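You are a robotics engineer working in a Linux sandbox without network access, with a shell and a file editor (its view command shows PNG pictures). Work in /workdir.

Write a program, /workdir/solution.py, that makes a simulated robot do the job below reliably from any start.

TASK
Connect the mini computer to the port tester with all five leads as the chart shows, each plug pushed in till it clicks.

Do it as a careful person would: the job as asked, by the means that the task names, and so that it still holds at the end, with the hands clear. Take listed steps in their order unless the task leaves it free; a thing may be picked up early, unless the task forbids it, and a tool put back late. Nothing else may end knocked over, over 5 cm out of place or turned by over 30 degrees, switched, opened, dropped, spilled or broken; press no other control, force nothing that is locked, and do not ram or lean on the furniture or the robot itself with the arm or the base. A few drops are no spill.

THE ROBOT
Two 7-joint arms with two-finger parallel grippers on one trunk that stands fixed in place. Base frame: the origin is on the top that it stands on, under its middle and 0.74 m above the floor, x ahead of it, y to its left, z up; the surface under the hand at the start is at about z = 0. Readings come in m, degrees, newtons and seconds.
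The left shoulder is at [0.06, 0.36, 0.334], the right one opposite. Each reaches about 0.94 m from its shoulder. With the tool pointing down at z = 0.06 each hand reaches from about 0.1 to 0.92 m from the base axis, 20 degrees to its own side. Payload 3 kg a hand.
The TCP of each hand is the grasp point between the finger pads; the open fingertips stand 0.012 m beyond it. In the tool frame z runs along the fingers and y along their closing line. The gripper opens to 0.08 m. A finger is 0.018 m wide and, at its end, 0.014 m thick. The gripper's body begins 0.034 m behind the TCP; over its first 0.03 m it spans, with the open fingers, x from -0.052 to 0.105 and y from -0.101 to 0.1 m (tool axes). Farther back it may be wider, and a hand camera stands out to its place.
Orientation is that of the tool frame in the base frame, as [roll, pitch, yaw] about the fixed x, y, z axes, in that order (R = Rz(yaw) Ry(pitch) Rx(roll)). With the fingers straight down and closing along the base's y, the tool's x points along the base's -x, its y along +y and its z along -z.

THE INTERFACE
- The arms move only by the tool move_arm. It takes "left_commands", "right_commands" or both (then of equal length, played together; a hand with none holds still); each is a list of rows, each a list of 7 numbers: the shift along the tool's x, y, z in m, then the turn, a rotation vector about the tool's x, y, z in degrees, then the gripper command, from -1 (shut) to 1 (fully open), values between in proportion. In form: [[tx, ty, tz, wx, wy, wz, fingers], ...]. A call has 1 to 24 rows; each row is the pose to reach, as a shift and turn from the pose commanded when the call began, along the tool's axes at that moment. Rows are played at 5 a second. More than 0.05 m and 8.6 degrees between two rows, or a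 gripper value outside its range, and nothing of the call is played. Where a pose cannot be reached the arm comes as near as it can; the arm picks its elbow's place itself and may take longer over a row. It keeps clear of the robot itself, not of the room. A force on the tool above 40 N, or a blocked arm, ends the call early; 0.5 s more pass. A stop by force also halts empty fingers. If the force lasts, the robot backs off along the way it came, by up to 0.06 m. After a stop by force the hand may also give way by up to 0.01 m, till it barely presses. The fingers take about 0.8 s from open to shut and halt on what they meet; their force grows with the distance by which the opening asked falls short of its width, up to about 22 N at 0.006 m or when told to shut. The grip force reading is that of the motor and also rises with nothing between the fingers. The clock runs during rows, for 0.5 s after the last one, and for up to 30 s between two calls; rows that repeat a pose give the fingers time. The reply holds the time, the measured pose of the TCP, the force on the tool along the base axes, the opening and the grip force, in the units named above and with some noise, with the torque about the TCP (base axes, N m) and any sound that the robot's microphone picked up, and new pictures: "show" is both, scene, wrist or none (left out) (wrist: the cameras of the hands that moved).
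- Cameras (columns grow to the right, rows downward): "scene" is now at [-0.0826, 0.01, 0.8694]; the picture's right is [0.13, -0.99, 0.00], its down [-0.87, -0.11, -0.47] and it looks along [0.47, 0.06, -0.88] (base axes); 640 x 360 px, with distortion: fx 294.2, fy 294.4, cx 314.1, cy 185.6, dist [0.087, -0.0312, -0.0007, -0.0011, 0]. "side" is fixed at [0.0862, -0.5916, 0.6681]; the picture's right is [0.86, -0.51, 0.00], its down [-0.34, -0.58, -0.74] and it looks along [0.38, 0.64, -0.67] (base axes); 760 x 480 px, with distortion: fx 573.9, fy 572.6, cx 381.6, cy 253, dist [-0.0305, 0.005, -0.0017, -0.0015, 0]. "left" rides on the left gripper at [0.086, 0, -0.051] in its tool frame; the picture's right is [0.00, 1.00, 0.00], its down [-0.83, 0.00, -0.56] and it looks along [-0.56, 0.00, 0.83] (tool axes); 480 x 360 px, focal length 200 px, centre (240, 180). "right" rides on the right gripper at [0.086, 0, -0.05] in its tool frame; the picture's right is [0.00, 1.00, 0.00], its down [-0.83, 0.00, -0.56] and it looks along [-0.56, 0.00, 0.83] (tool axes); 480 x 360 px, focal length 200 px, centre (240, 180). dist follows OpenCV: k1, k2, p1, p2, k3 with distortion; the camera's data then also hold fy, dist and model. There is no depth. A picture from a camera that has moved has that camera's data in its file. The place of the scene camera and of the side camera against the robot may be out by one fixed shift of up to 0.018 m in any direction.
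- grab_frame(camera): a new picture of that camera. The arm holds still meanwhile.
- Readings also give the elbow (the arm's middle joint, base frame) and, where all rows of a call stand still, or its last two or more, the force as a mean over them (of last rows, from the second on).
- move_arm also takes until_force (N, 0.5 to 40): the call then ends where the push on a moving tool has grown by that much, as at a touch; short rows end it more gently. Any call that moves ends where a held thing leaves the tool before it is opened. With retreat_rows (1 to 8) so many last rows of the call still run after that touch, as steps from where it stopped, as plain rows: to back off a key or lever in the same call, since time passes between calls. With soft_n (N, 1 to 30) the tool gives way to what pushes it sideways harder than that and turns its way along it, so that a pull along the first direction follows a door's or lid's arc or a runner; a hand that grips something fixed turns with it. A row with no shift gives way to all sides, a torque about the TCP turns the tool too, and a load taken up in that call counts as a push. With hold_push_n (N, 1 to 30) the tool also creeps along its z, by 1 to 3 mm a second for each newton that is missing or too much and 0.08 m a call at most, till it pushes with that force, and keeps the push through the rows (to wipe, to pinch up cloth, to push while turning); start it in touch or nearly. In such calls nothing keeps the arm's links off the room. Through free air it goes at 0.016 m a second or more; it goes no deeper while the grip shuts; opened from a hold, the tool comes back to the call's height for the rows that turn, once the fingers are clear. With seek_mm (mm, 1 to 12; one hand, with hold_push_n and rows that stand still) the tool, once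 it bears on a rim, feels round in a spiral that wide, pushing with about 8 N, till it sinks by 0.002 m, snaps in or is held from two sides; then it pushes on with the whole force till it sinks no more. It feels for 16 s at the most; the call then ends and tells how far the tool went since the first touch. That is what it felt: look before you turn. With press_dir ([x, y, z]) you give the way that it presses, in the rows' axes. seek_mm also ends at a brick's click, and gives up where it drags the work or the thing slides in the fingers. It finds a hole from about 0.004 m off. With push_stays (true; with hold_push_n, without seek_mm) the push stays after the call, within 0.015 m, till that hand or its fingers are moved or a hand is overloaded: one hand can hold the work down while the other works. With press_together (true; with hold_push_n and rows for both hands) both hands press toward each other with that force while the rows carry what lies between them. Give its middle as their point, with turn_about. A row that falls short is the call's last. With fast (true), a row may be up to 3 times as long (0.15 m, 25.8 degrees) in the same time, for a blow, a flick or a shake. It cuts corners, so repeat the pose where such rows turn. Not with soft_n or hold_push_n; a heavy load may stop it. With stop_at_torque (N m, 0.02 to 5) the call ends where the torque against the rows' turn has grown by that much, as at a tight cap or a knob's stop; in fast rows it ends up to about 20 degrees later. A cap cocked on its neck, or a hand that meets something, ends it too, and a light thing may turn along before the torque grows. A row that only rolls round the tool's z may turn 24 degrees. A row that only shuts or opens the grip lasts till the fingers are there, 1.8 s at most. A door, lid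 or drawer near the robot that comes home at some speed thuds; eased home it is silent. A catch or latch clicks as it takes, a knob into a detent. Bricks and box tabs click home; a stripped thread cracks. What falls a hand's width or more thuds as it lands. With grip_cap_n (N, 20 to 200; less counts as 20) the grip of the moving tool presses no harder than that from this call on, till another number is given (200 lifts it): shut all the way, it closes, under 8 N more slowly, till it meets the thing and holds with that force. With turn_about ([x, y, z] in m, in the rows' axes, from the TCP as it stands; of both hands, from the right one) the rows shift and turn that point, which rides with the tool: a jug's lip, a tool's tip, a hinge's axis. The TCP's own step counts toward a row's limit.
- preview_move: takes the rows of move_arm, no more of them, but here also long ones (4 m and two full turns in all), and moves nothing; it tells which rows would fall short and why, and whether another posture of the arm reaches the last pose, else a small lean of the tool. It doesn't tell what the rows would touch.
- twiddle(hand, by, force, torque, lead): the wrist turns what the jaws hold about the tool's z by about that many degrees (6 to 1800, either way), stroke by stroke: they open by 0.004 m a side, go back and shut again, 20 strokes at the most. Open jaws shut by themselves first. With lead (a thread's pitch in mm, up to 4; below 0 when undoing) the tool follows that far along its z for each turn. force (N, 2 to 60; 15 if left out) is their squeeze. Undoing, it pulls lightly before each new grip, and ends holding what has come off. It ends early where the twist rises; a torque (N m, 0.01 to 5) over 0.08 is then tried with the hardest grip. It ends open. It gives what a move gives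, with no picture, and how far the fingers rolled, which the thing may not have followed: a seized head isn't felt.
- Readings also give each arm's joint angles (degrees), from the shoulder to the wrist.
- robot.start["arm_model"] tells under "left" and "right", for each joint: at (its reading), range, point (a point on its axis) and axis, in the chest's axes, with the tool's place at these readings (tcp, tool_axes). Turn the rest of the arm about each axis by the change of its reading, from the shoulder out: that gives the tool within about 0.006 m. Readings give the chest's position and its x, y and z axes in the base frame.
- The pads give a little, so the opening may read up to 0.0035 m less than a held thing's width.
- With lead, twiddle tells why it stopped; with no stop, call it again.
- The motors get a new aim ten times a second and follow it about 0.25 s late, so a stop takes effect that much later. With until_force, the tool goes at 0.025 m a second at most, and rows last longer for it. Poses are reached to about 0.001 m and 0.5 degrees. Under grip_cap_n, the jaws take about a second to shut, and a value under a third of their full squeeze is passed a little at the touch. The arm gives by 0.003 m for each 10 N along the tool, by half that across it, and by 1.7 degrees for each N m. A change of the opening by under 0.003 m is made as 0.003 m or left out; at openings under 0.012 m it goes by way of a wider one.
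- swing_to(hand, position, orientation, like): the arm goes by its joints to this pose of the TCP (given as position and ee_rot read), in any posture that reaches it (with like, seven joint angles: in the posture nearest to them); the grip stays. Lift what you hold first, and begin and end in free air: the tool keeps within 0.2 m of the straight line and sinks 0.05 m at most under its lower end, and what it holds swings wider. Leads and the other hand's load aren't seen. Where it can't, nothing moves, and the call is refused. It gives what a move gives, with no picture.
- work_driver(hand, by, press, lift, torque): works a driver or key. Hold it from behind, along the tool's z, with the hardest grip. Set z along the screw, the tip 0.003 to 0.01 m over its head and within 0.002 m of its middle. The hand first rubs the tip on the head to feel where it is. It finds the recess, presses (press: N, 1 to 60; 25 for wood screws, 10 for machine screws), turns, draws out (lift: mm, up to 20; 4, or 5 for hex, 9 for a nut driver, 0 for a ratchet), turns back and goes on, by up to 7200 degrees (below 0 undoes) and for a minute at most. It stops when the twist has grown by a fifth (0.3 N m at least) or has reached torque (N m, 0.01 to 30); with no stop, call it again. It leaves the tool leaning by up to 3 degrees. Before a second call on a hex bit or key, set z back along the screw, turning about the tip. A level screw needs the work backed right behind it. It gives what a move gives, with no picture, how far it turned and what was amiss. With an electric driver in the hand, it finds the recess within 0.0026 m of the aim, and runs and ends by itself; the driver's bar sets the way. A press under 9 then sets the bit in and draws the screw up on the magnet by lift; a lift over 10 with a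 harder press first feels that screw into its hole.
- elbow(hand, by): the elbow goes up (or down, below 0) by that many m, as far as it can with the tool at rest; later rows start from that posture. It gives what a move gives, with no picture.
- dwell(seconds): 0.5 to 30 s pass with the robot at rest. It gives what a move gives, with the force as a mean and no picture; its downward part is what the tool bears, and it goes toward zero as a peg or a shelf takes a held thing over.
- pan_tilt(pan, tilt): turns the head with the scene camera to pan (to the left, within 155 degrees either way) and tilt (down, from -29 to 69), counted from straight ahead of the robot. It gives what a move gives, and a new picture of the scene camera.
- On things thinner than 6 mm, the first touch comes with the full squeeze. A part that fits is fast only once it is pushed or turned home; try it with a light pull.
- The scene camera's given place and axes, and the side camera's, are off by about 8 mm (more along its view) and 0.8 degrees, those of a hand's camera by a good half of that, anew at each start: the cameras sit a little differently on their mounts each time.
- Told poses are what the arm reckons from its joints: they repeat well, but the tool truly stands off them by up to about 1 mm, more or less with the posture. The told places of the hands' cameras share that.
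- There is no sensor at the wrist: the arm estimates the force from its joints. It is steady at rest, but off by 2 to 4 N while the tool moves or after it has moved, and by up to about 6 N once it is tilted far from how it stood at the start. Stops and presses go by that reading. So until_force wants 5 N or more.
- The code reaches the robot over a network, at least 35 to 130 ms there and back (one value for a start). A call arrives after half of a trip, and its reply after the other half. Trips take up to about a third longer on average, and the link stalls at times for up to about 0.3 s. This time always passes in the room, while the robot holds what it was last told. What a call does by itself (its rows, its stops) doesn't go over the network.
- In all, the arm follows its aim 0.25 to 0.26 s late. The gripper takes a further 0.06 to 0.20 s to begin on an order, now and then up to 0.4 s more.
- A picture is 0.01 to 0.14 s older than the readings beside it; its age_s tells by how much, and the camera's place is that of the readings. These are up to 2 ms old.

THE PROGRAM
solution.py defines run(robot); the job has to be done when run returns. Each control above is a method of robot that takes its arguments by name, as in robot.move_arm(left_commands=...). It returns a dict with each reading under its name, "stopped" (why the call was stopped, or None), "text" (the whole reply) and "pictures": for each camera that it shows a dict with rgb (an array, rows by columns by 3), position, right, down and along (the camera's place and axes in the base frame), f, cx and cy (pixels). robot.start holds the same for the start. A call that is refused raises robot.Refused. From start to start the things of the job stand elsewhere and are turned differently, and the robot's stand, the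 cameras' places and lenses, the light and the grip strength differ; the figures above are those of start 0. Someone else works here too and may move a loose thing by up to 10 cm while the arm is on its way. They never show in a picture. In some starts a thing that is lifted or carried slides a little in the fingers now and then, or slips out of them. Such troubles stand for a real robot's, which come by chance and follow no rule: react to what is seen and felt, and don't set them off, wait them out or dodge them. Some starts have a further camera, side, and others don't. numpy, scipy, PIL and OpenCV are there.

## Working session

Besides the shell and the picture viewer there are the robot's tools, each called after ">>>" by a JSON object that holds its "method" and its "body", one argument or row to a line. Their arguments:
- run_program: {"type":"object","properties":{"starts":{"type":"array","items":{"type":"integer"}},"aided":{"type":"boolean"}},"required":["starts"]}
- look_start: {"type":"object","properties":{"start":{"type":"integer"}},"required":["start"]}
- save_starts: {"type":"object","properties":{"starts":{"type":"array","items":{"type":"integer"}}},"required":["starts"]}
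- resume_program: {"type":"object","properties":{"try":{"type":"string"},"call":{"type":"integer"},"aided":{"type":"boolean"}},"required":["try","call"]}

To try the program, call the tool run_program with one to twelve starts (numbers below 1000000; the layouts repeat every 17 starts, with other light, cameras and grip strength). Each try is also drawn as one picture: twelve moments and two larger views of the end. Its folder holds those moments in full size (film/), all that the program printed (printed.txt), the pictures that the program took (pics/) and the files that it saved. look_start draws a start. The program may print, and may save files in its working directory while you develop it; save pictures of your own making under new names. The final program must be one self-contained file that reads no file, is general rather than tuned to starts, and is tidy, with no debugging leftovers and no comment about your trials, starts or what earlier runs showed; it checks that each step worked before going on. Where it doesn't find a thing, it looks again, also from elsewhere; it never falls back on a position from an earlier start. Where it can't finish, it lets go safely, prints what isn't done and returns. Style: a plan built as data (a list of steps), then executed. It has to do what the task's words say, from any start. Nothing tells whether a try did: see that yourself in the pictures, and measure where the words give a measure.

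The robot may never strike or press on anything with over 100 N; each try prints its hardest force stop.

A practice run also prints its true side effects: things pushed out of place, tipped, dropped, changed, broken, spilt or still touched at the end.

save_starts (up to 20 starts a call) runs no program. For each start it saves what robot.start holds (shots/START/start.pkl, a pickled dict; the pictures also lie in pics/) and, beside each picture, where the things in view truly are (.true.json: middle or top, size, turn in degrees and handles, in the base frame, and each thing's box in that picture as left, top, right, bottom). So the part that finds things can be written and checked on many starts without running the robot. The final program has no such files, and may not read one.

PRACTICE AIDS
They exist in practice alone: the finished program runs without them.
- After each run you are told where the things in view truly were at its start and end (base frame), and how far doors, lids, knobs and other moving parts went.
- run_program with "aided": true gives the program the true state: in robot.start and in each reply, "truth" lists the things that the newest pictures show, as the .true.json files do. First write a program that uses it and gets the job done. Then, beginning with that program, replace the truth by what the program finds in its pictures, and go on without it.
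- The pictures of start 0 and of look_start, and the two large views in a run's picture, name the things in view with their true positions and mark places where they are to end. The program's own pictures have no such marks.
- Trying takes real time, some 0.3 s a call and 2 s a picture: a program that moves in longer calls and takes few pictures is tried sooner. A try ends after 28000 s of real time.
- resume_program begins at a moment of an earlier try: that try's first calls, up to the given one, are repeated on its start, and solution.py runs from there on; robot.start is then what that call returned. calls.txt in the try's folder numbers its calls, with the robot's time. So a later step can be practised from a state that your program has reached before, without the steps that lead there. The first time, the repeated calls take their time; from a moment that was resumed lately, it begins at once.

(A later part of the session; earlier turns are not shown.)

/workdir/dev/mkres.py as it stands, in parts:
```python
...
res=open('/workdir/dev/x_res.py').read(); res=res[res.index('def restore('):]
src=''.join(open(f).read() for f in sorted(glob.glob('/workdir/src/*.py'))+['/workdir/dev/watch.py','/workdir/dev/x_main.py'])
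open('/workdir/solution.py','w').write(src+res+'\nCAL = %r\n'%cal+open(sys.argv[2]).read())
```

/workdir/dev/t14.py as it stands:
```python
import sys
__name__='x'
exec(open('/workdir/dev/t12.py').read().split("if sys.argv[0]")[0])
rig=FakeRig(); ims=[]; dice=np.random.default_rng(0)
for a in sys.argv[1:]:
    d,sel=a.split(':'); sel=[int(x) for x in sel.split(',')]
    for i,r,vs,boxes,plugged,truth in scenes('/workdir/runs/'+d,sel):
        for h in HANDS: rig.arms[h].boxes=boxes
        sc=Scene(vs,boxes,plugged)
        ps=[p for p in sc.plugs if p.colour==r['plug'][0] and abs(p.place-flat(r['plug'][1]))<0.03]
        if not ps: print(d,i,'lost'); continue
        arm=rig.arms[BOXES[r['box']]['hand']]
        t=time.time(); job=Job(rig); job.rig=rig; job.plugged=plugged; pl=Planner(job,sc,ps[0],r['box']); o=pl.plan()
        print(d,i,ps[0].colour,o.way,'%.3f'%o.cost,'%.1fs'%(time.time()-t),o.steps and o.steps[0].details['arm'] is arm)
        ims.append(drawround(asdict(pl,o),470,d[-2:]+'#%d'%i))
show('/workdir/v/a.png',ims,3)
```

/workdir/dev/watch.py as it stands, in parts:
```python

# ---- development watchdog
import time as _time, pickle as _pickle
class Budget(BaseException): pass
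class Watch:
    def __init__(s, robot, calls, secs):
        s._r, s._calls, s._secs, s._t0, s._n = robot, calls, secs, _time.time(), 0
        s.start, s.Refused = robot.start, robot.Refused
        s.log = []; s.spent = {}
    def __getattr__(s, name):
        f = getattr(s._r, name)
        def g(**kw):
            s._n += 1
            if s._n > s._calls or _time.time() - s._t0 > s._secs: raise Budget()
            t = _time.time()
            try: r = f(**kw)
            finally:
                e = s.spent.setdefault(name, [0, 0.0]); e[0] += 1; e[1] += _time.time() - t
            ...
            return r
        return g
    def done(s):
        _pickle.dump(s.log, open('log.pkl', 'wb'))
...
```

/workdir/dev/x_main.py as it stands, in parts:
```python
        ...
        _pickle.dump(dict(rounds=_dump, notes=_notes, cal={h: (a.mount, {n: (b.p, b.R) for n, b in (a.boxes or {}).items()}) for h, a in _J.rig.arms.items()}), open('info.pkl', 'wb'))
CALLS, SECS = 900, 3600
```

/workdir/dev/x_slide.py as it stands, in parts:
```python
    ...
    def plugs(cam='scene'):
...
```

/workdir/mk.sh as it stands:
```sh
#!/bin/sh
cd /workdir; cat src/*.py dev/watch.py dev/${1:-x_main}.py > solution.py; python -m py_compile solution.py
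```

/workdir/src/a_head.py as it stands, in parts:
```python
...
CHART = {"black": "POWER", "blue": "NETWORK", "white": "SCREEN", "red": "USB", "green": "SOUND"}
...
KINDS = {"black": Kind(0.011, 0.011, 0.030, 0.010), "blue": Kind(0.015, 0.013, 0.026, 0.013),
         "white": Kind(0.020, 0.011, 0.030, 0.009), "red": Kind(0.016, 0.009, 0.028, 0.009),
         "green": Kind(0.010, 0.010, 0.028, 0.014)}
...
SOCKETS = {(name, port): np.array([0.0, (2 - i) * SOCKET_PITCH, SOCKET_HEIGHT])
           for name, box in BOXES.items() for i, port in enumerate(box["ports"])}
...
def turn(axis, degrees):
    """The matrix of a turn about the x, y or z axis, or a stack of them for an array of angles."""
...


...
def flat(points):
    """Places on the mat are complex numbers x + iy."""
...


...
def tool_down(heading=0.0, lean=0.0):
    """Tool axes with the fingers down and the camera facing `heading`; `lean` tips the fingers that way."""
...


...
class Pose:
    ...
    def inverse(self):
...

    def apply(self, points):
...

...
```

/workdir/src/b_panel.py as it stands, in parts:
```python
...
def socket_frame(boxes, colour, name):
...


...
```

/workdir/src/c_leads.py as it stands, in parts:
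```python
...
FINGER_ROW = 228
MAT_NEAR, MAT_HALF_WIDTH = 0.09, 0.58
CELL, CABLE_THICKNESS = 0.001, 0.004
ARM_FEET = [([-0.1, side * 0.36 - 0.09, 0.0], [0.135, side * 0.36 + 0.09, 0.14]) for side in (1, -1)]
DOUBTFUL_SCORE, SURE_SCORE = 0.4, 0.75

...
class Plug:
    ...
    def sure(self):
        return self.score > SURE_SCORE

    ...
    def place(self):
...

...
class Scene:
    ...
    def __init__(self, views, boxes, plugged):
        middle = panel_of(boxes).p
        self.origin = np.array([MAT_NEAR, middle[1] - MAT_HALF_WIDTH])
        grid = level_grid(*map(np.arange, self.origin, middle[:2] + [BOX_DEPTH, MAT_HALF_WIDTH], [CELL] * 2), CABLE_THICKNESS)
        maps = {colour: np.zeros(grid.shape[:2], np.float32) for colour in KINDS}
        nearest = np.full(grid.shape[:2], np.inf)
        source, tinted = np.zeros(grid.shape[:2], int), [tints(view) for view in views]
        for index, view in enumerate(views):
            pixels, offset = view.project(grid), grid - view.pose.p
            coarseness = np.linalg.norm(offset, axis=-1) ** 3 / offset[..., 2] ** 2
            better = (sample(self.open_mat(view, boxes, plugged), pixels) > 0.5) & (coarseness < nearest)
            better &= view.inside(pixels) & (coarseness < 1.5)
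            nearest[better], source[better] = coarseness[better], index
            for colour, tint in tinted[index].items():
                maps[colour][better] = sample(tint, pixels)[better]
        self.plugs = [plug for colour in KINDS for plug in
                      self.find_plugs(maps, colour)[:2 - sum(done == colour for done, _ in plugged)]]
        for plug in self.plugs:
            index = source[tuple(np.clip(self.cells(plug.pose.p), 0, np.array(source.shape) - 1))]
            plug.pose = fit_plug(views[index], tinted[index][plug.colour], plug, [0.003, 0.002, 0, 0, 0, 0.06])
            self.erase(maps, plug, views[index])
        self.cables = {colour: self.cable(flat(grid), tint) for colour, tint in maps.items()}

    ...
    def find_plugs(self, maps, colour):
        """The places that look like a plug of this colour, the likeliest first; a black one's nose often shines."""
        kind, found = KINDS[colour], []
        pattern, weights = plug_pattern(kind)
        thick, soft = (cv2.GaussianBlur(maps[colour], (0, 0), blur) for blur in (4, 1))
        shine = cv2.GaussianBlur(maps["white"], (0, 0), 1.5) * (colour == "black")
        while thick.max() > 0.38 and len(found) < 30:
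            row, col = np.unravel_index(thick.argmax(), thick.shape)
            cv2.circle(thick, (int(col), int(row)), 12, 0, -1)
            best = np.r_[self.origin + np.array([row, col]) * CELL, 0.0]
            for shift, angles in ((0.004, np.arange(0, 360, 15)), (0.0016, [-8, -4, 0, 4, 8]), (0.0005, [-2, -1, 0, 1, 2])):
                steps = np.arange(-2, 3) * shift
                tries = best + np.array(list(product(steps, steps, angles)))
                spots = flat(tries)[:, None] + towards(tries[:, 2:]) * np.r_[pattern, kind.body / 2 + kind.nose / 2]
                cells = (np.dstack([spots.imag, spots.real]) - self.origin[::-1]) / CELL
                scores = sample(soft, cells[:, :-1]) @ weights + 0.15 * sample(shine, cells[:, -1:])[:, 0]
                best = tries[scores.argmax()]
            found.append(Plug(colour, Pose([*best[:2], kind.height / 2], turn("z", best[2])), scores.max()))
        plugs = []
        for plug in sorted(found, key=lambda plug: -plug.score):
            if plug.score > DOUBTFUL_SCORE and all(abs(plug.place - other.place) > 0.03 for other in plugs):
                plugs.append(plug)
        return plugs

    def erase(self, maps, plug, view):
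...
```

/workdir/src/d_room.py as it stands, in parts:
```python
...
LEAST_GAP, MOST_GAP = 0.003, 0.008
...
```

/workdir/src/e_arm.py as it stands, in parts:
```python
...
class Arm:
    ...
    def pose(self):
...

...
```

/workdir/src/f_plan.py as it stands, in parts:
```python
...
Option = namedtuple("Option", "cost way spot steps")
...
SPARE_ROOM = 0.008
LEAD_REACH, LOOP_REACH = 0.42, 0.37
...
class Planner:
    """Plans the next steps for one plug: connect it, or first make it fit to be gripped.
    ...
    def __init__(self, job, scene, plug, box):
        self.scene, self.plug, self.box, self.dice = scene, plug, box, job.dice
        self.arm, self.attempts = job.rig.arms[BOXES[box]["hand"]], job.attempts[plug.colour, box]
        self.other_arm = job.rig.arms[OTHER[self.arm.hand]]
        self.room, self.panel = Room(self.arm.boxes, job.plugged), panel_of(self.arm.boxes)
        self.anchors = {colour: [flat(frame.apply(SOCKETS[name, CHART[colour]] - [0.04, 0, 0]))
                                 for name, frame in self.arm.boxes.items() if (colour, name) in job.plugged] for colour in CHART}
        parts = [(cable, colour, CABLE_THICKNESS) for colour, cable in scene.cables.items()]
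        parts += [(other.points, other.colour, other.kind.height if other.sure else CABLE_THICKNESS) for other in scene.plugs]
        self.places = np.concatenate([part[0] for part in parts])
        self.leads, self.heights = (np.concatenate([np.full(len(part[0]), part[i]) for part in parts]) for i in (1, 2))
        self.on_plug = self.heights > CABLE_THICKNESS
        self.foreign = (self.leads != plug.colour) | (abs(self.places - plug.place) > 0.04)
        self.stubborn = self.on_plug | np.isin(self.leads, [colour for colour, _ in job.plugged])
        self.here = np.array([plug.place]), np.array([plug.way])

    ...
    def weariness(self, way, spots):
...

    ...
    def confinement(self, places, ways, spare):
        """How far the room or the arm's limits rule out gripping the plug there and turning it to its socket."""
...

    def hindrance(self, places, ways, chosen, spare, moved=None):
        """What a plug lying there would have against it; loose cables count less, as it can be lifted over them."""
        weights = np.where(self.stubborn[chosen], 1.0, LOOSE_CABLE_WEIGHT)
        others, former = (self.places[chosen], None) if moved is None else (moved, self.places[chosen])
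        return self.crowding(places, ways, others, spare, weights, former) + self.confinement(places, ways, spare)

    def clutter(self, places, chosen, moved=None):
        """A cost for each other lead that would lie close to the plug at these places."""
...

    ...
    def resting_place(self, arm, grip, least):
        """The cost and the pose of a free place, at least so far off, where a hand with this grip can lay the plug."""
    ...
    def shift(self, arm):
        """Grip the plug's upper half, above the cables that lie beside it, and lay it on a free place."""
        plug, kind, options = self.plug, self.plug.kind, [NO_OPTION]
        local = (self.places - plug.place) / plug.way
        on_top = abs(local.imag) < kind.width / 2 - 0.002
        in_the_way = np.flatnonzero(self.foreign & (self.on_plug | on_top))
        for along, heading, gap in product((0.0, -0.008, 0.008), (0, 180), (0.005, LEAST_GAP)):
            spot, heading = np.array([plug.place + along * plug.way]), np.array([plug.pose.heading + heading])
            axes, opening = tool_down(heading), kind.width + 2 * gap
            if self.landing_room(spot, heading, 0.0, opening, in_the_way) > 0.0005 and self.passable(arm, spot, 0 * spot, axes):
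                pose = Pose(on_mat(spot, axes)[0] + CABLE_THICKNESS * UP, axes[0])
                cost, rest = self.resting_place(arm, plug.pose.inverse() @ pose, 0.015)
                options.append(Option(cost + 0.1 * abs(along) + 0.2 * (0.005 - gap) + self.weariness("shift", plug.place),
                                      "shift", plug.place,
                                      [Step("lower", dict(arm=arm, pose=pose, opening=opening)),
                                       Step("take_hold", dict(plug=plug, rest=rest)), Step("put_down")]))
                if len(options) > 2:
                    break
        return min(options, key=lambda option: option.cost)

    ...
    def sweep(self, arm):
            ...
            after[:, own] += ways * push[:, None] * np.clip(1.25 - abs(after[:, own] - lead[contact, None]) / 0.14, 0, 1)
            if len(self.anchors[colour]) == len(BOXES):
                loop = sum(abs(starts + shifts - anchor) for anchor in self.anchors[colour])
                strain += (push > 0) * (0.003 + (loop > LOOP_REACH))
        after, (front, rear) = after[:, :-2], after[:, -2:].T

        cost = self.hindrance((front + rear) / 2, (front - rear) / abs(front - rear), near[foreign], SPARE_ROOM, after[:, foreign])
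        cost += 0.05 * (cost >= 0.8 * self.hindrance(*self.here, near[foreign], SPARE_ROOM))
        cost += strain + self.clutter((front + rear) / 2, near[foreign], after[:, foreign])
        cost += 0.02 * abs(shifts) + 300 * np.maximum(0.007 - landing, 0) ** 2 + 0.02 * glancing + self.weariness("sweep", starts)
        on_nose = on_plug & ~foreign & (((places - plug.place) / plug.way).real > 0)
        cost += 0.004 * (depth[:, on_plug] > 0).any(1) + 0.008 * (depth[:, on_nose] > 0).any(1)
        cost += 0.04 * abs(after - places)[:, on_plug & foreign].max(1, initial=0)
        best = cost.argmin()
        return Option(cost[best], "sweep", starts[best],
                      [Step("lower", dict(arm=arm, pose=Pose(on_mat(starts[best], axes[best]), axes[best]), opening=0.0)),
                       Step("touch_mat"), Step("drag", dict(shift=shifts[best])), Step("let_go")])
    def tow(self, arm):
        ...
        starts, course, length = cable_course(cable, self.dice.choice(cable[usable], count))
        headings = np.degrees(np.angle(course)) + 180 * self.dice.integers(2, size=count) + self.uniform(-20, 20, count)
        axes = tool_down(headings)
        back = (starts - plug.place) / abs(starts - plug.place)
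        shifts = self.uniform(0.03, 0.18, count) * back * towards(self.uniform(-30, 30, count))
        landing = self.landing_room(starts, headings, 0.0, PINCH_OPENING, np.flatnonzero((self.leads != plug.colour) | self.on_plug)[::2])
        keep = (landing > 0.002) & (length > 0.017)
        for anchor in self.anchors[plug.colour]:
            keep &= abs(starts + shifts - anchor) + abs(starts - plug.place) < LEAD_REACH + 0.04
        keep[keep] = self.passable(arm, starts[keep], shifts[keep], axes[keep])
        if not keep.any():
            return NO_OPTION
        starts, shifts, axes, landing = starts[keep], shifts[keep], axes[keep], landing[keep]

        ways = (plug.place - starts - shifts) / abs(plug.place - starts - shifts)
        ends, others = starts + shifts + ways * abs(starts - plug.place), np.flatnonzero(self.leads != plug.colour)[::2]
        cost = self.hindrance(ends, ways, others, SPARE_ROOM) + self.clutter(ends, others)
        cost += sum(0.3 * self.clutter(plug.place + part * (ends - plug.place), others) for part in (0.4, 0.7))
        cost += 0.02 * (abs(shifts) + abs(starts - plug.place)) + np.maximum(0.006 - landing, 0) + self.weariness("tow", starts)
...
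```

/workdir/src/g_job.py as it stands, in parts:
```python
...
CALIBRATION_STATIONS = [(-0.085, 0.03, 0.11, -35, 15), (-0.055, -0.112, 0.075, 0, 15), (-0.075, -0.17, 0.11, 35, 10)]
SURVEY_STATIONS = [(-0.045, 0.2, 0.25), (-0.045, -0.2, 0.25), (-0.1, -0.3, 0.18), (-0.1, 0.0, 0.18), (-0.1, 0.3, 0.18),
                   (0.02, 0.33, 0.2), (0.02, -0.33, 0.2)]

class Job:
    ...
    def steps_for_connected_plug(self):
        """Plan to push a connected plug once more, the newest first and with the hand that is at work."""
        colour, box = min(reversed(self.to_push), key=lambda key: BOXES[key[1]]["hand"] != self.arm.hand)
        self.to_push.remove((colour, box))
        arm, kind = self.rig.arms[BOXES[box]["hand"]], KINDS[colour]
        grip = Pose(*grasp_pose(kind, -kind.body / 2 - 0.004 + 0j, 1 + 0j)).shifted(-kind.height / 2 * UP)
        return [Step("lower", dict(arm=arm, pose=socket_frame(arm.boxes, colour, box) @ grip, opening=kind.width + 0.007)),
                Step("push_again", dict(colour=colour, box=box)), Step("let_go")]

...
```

```bash
cd /workdir && cp -r src src_015 && python - <<'E'
def sub(f,a,b,n=1):
    s=open(f).read(); assert s.count(a)==n,(f,a,s.count(a)); open(f,'w').write(s.replace(a,b))
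c='src/c_leads.py'; f='src/f_plan.py'; g='src/g_job.py'
sub(c,"MAT_NEAR, MAT_HALF_WIDTH = 0.09, 0.58","MAT_NEAR, MAT_HALF_WIDTH = 0.04, 0.58")
sub(c,"DOUBTFUL_SCORE, SURE_SCORE = 0.4, 0.75","DOUBTFUL_SCORE, SURE_SCORE, SURE_SCORE_OF_BLACK = 0.4, 1.0, 0.75")
sub(c,"return self.score > SURE_SCORE",'return self.score > (SURE_SCORE_OF_BLACK if self.colour == "black" else SURE_SCORE)')
sub(c,"""        self.plugs = [plug for colour in KINDS for plug in
                      self.find_plugs(maps, colour)[:2 - sum(done == colour for done, _ in plugged)]]
""","""        self.anchors = {colour: [flat(socket_frame(boxes, colour, name).apply([-0.04, 0, 0]))
                                 for name in BOXES if (colour, name) in plugged] for colour in CHART}
        self.plugs = [plug for colour in KINDS for plug in self.find_plugs(maps, colour)]
""")
sub(c,'''        """The places that look like a plug of this colour, the likeliest first; a black one's nose often shines."""
        kind, found = KINDS[colour], []
''','''        """The loose plugs of a colour; a black one's nose often shines, and a cable looks thick where it rises to a socket."""
        kind, anchors, found = KINDS[colour], self.anchors[colour], []
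''')
sub(c,"""            if plug.score > DOUBTFUL_SCORE and all(abs(plug.place - other.place) > 0.03 for other in plugs):
                plugs.append(plug)
        return plugs
""","""            likely = plug.score > DOUBTFUL_SCORE and all(abs(plug.place - anchor) > (0.03 if plug.sure else 0.1) for anchor in anchors)
            if likely and all(abs(plug.place - other.place) > 0.03 for other in plugs):
                plugs.append(plug)
        return plugs[:2 - len(anchors)]
""")
sub(f,"""        self.anchors = {colour: [flat(frame.apply(SOCKETS[name, CHART[colour]] - [0.04, 0, 0]))
                                 for name, frame in self.arm.boxes.items() if (colour, name) in job.plugged] for colour in CHART}
""","""        self.anchors = scene.anchors
        self.leeway = min(SPARE_ROOM * sum(option.way in ("sweep", "tow") for option in self.attempts), 0.04)
""")
sub(f,'''    def hindrance(self, places, ways, chosen, spare, moved=None):
        """What a plug lying there would have against it; loose cables count less, as it can be lifted over them."""
''','''    def hindrance(self, places, ways, chosen, leeway, moved=None):
        """What a plug lying there would have against it; loose cables count less, as it can be lifted over them."""
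''')
E
grep -n "hindrance\|SPARE_ROOM" src/*.py
```

```text
src/f_plan.py:9:SPARE_ROOM = 0.008
src/f_plan.py:47:    Every option has a cost in metres of hindrance that it leaves; what was tried before costs more."""
src/f_plan.py:55:        self.leeway = min(SPARE_ROOM * sum(option.way in ("sweep", "tow") for option in self.attempts), 0.04)
src/f_plan.py:112:    def hindrance(self, places, ways, chosen, leeway, moved=None):
src/f_plan.py:150:        cost = self.hindrance(places, ways, others, 0.014) + self.clutter(places, others)
src/f_plan.py:238:        cost = self.hindrance((front + rear) / 2, (front - rear) / abs(front - rear), near[foreign], SPARE_ROOM, after[:, foreign])
src/f_plan.py:239:        cost += 0.05 * (cost >= 0.8 * self.hindrance(*self.here, near[foreign], SPARE_ROOM))
src/f_plan.py:274:        cost = self.hindrance(ends, ways, others, SPARE_ROOM) + self.clutter(ends, others)
```

```bash
cd /workdir && cat > dev/ed.py <<'E'
def sub(f,a,b,n=1):
    s=open(f).read(); assert s.count(a)==n,(f,a,s.count(a)); open(f,'w').write(s.replace(a,b))
A,B,C,D,E_,F,G=['/workdir/src/'+x for x in ('a_head.py','b_panel.py','c_leads.py','d_room.py','e_arm.py','f_plan.py','g_job.py')]
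E
python - <<'E'
exec(open('dev/ed.py').read())
sub(F,"def hindrance(self, places, ways, chosen, leeway, moved=None):","def hindrance(self, places, ways, chosen, spare, leeway=0.0, moved=None):")
sub(F,"self.confinement(places, ways, spare)\n\n    def clutter","self.confinement(places, ways, spare + leeway)\n\n    def clutter")
sub(F,"""        cost = self.hindrance((front + rear) / 2, (front - rear) / abs(front - rear), near[foreign], SPARE_ROOM, after[:, foreign])
        cost += 0.05 * (cost >= 0.8 * self.hindrance(*self.here, near[foreign], SPARE_ROOM))
""","""        ends, margins = ((front + rear) / 2, (front - rear) / abs(front - rear)), (SPARE_ROOM, self.leeway)
        cost = self.hindrance(*ends, near[foreign], *margins, after[:, foreign])
        cost += 0.05 * (cost >= 0.8 * self.hindrance(*self.here, near[foreign], *margins))
""")
sub(F,"strain + self.clutter((front + rear) / 2, near","strain + self.clutter(ends[0], near")
sub(F,"cost = self.hindrance(ends, ways, others, SPARE_ROOM) +","cost = self.hindrance(ends, ways, others, SPARE_ROOM, self.leeway) +")
sub(F,"""            keep &= abs(starts + shifts - anchor) + abs(starts - plug.place) < LEAD_REACH + 0.04
""","""            keep &= abs(starts + shifts - anchor) + abs(starts - plug.place) < LEAD_REACH + 0.04
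            keep &= plug.sure | (abs(starts + shifts - anchor) < abs(starts - anchor))
""")
sub(F,'''        """Grip the plug's upper half, above the cables that lie beside it, and lay it on a free place."""''',
'''        """Grip the plug's upper half, above the cables beside it and askew if need be, and lay it on a free place."""''')
sub(F,"""        for along, heading, gap in product((0.0, -0.008, 0.008), (0, 180), (0.005, LEAST_GAP)):
            spot, heading = np.array([plug.place + along * plug.way]), np.array([plug.pose.heading + heading])
            axes, opening = tool_down(heading), kind.width + 2 * gap
""","""        for askew, along, heading, gap in product((0, 25, -25), (0.0, -0.008, 0.008), (0, 180), (0.005, LEAST_GAP)):
            spot, heading = np.array([plug.place + along * plug.way]), np.array([plug.pose.heading + heading + askew])
            axes, opening = tool_down(heading), kind.width + 2 * gap + 0.011 * bool(askew)
""")
sub(F,"""                cost, rest = self.resting_place(arm, plug.pose.inverse() @ pose, 0.015)
                options.append(Option(cost + 0.1 * abs(along) + 0.2 * (0.005 - gap) + self.weariness("shift", plug.place),
                                      "shift", plug.place,
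""","""                cost, rest = self.resting_place(arm, plug.pose.inverse() @ Pose(pose.p, turn("z", -askew) @ pose.R), 0.015)
                cost += 0.1 * abs(along) + 0.2 * (0.005 - gap) + 0.003 * bool(askew) + self.weariness("shift", plug.place)
                options.append(Option(cost, "shift", plug.place,
""")
sub(G,"""SURVEY_STATIONS = [(-0.045, 0.2, 0.25), (-0.045, -0.2, 0.25), (-0.1, -0.3, 0.18), (-0.1, 0.0, 0.18), (-0.1, 0.3, 0.18),
                   (0.02, 0.33, 0.2), (0.02, -0.33, 0.2)]""","""SURVEY_STATIONS = [(-0.045, 0.2, 0.25), (-0.045, -0.2, 0.25), (-0.17, 0.0, 0.24), (-0.1, -0.3, 0.18), (-0.1, 0.0, 0.18),
                   (-0.1, 0.3, 0.18), (0.02, 0.33, 0.2), (0.02, -0.33, 0.2)]""")
sub(G,"opening=kind.width + 0.007)),","opening=kind.width + 0.0045)),")
E
cat dev/t8.py dev/t9.py; python dev/t14.py 015_start99:26,27,28,29,30,31,34,35,36,37,38,39,40,41,42,43
```

```text
exec(open('/workdir/dev/t2.py').read())
import time
BGR={'black':(0,0,0),'blue':(40,80,255),'white':(255,255,255),'red':(255,30,30),'green':(30,230,30)}
def drawround(d,scale=700,label=''):
    im=np.full((int(0.44*scale),int(1.1*scale),3),120,np.uint8)
    px=lambda p:(int((0.55-p.imag)*scale),int((0.53-p.real)*scale))
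    pn=flat(d['panel'])
    for y in (0.112,-0.112): cv2.rectangle(im,px(pn+1j*(y+0.1)),px(pn+0.1+1j*(y-0.1)),(70,70,70),-1)
    for c,P in d['cables'].items():
        for p in P: cv2.circle(im,px(p),1,BGR[c],-1)
    for c,p,h,s in d['plugs']:
        pl=Plug(c,Pose(p,turn('z',h))); k=pl.kind
        cv2.fillConvexPoly(im,cv2.convexHull(np.int32([px(q) for q in pl.points[:45]])),BGR[c]); cv2.line(im,px(pl.place),px(pl.place+pl.way*(k.body/2+k.nose)),(255,255,0),1)
        if s<0.85: cv2.putText(im,'%.2f'%s,px(pl.place+0.01),0,0.4,(255,255,0),1)
    cv2.circle(im,px(flat(d['plug'][1])),int(0.03*scale),(255,0,255),1)
    for a,k in d['steps']:
        if a in('land','lower'):
            p,R=k['pose']; q=flat(p+0.012*R[:,2]); w=flat(R[:,1]); o=k['opening']/2+0.014
            cv2.polylines(im,[np.int32([px(q+w*(a*o+1j*b*0.009)) for a,b in((1,1),(1,-1),(-1,-1),(-1,1))])],True,(0,255,255),1)
        if a=='drag': cv2.arrowedLine(im,px(q),px(q+k['shift']),(0,255,255),1)
        if a=='take_hold': q=flat(k['rest'][0]); w=flat(k['rest'][1][:,0]); cv2.arrowedLine(im,px(q-0.015*w),px(q+0.02*w),(255,128,0),1,tipLength=0.3)
    cv2.putText(im,label+' %s %s %.3f %s'%(d['plug'][0],d.get('way'),d['h'],d.get('end','')[:32]),(5,15),0,0.5,(255,255,255),1)
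    return im
class FakeRig:
    def __init__(s):
        s.reply=s.start=pickle.load(open('/workdir/shots/0/start.pkl','rb')); s.robot=s
        s.arms={h:Arm(s,h) for h in HANDS}
def asdict(pl,o):
    return dict(plug=(pl.plug.colour,pl.plug.pose.p,pl.plug.pose.heading,pl.plug.score),h=o.cost,way=o.way,cables=pl.scene.cables,plugs=[(p.colour,p.pose.p,p.pose.heading,p.score) for p in pl.scene.plugs],panel=pl.panel.p,
      steps=[(s.action,{k:(v.p,v.R) if isinstance(v,Pose) else v for k,v in s.details.items()}) for s in o.steps])
import sys
exec(open('/workdir/dev/t2.py').read())
def opened(d):
    info=pickle.load(open(d+'/info.pkl','rb')); L=pickle.load(open(d+'/log.pkl','rb')); F=picfiles(d)
    C={n:(kw,r) for n,name,kw,r in L}
    def view(n): return load(F[n]).remounted(info['cal'][C[n][0]['camera']][0])
    return info,C,F,view
def truepose(t):
    c=t['name'].split()[0]; k=KINDS[c]
    return Pose(np.array(t['centre'])-raised(k.nose/2*towards(t['yaw']+90),0),turn('z',t['yaw']+90))
if __name__=='__main__':
    info,C,F,view=opened(sys.argv[1]); ims=[]
    for i in map(int,sys.argv[2:]):
        r=info['rounds'][i]; v=view(r['n']); t=tints(v); u,w=v.project(r['plug'][1]).astype(int)
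        crop=lambda a:cv2.resize(a[max(w-50,0):w+50,max(u-60,0):u+60],None,fx=4,fy=4,interpolation=cv2.INTER_NEAREST)
        ims+=[crop(v.rgb*1.3),crop(t['black']*255),crop(t[r['plug'][0]]*255)]
    show('/workdir/v/a.png',ims,3)
015_start99 26 blue tow 0.010 0.4s True
015_start99 27 lost
015_start99 28 blue tow 0.007 0.4s True
015_start99 29 blue sweep 0.006 0.5s True
015_start99 30 blue tow 0.007 0.4s True
015_start99 31 blue sweep 0.005 0.4s True
015_start99 34 blue sweep 0.005 0.7s True
015_start99 35 blue sweep 0.005 0.4s True
015_start99 36 blue tow 0.007 0.6s True
015_start99 37 blue sweep 0.006 0.6s True
015_start99 38 blue shift 0.006 0.6s True
015_start99 39 blue sweep 0.006 0.5s True
015_start99 40 blue sweep 0.006 0.7s True
015_start99 41 blue sweep 0.005 0.5s True
015_start99 42 blue sweep 0.005 0.5s True
015_start99 43 blue tow 0.007 0.5s True
```

View /workdir/v/a.png

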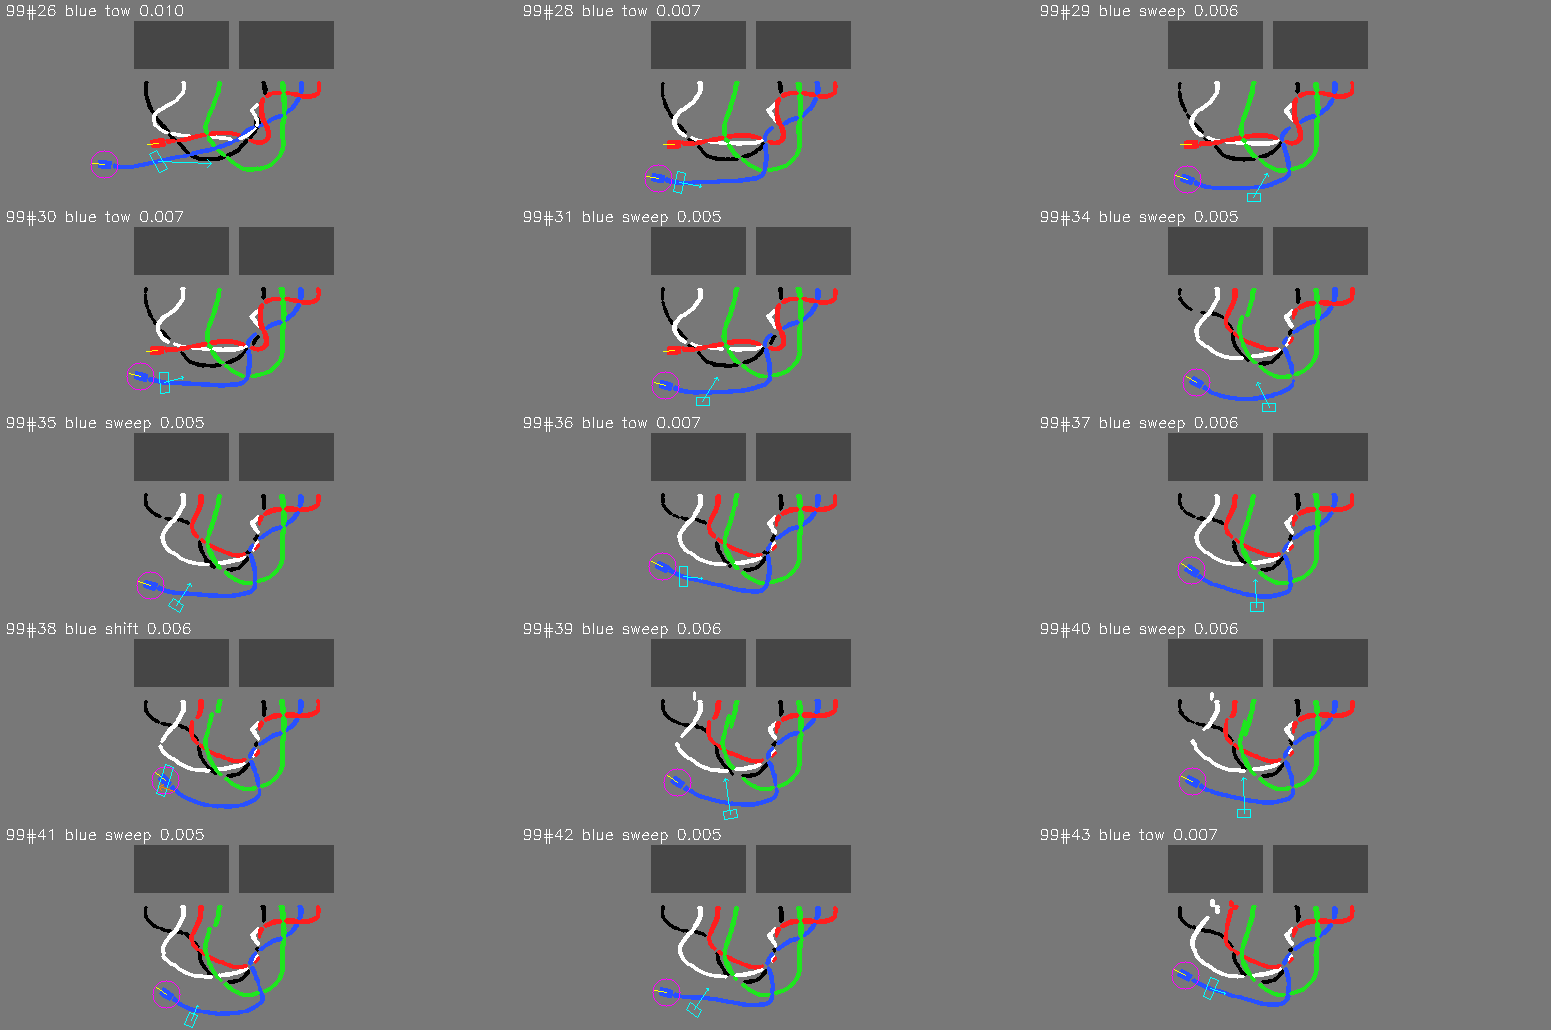

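```bash
cd /workdir && python - <<'E'
exec(open('dev/ed.py').read())
sub(F,"0.003 * bool(askew)","0.0005 * bool(askew)")
s=open('dev/t14.py').read()
s=s.replace("pl=Planner(job,sc","job.attempts[ps[0].colour,r['box']]+=[Option(0,w,0j,[]) for w in ('tow','sweep','tow')[:int(os.environ.get('N',0))]]; pl=Planner(job,sc").replace("import sys","import sys,os",1)
open('dev/t14.py','w').write(s)
E
python dev/t14.py 015_start99:28,29,30,31,34,35,36,37,38,39,40,41,42,43 | cut -c12- | tr '\n' ';'; echo; N=2 python dev/t14.py 015_start99:28,29,30,31,34,35,36,37,42,43 015_start86:1,2,3 015_start91:12,13 | cut -c12- | tr '\n' ';'
```

```text
 28 blue tow 0.007 0.5s True; 29 blue sweep 0.006 0.4s True; 30 blue tow 0.007 0.6s True; 31 blue sweep 0.005 0.4s True; 34 blue shift 0.003 0.2s True; 35 blue sweep 0.005 0.5s True; 36 blue tow 0.007 0.6s True; 37 blue shift 0.004 0.4s True; 38 blue shift 0.003 0.2s True; 39 blue shift 0.004 0.2s True; 40 blue shift 0.004 0.2s True; 41 blue shift 0.003 0.2s True; 42 blue sweep 0.005 0.5s True; 43 blue shift 0.005 0.4s True;
 28 blue tow 0.009 0.6s True; 29 blue sweep 0.008 0.6s True; 30 blue tow 0.009 0.5s True; 31 blue tow 0.009 0.7s True; 34 blue shift 0.003 0.2s True; 35 blue tow 0.009 0.6s True; 36 blue tow 0.010 0.5s True; 37 blue shift 0.004 0.5s True; 42 blue tow 0.009 0.5s True; 43 blue shift 0.005 0.5s True; 1 white sweep 0.033 0.3s True; 2 white sweep 0.040 0.4s True; 3 white shift 0.004 0.3s True; 12 white sweep 0.158 0.3s True; 13 white sweep 0.140 0.4s True;
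```

View /workdir/v/a.png

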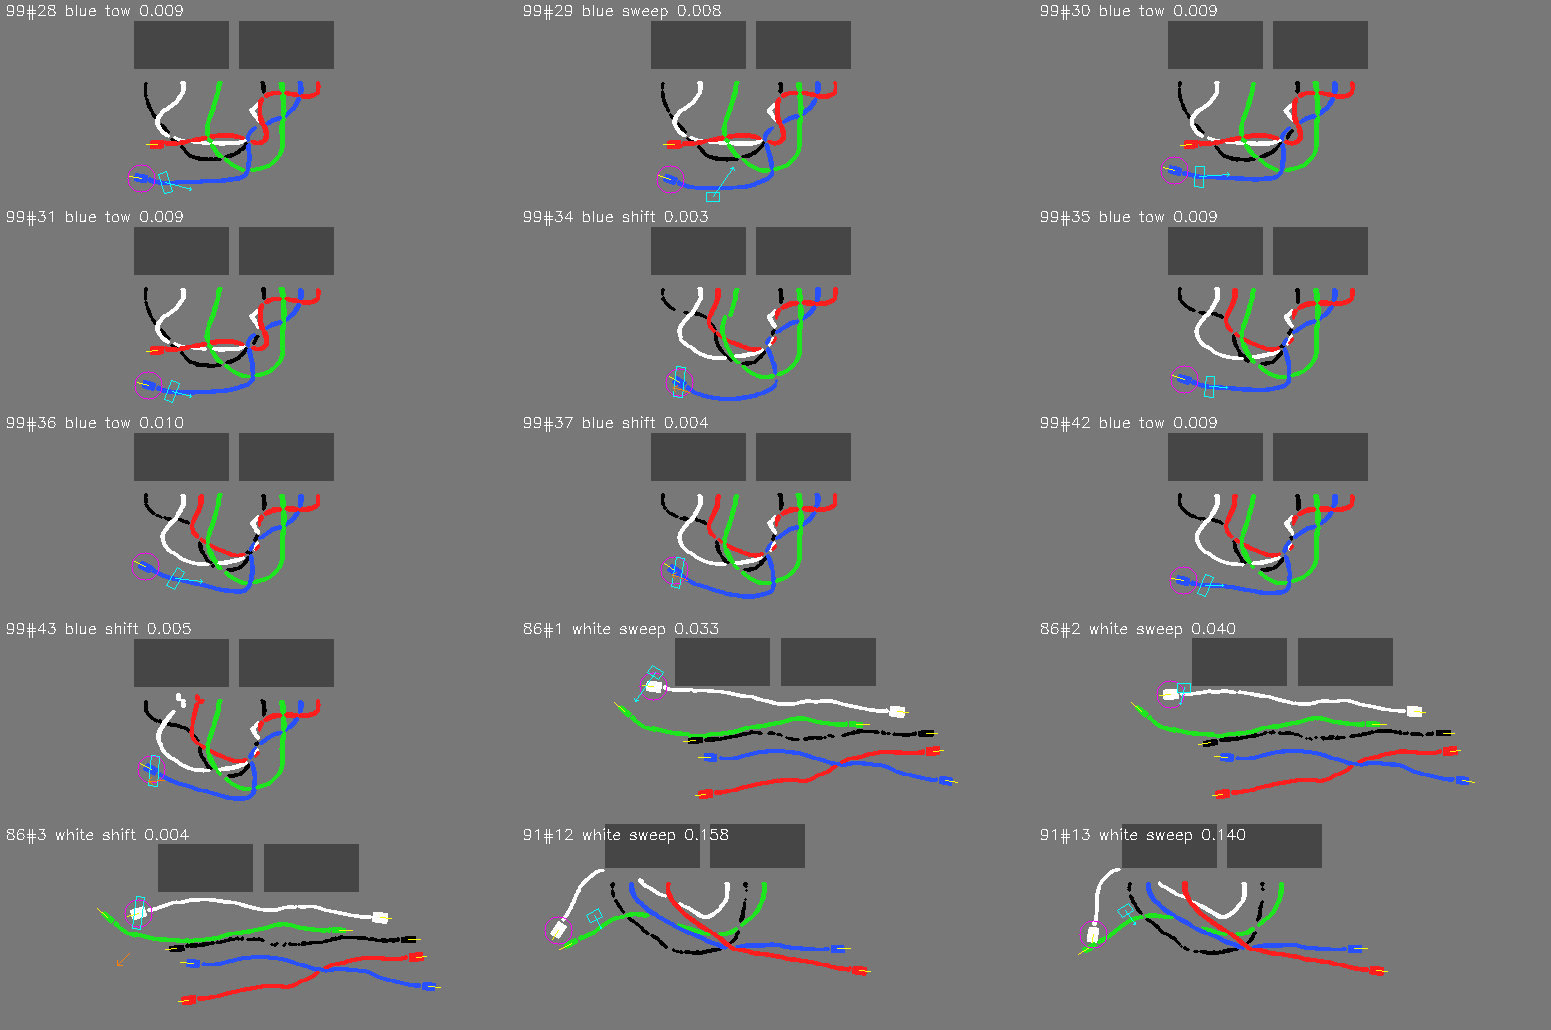

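```bash
cd /workdir && sed -i 's/^CALLS, SECS = 900, 3600/CALLS, SECS = 1100, 4200/' dev/x_main.py && python dev/dry.py 2>&1 | tail -2 && ./mk.sh
```

```text
21 sweep ok 10
21 tow ok 23
```

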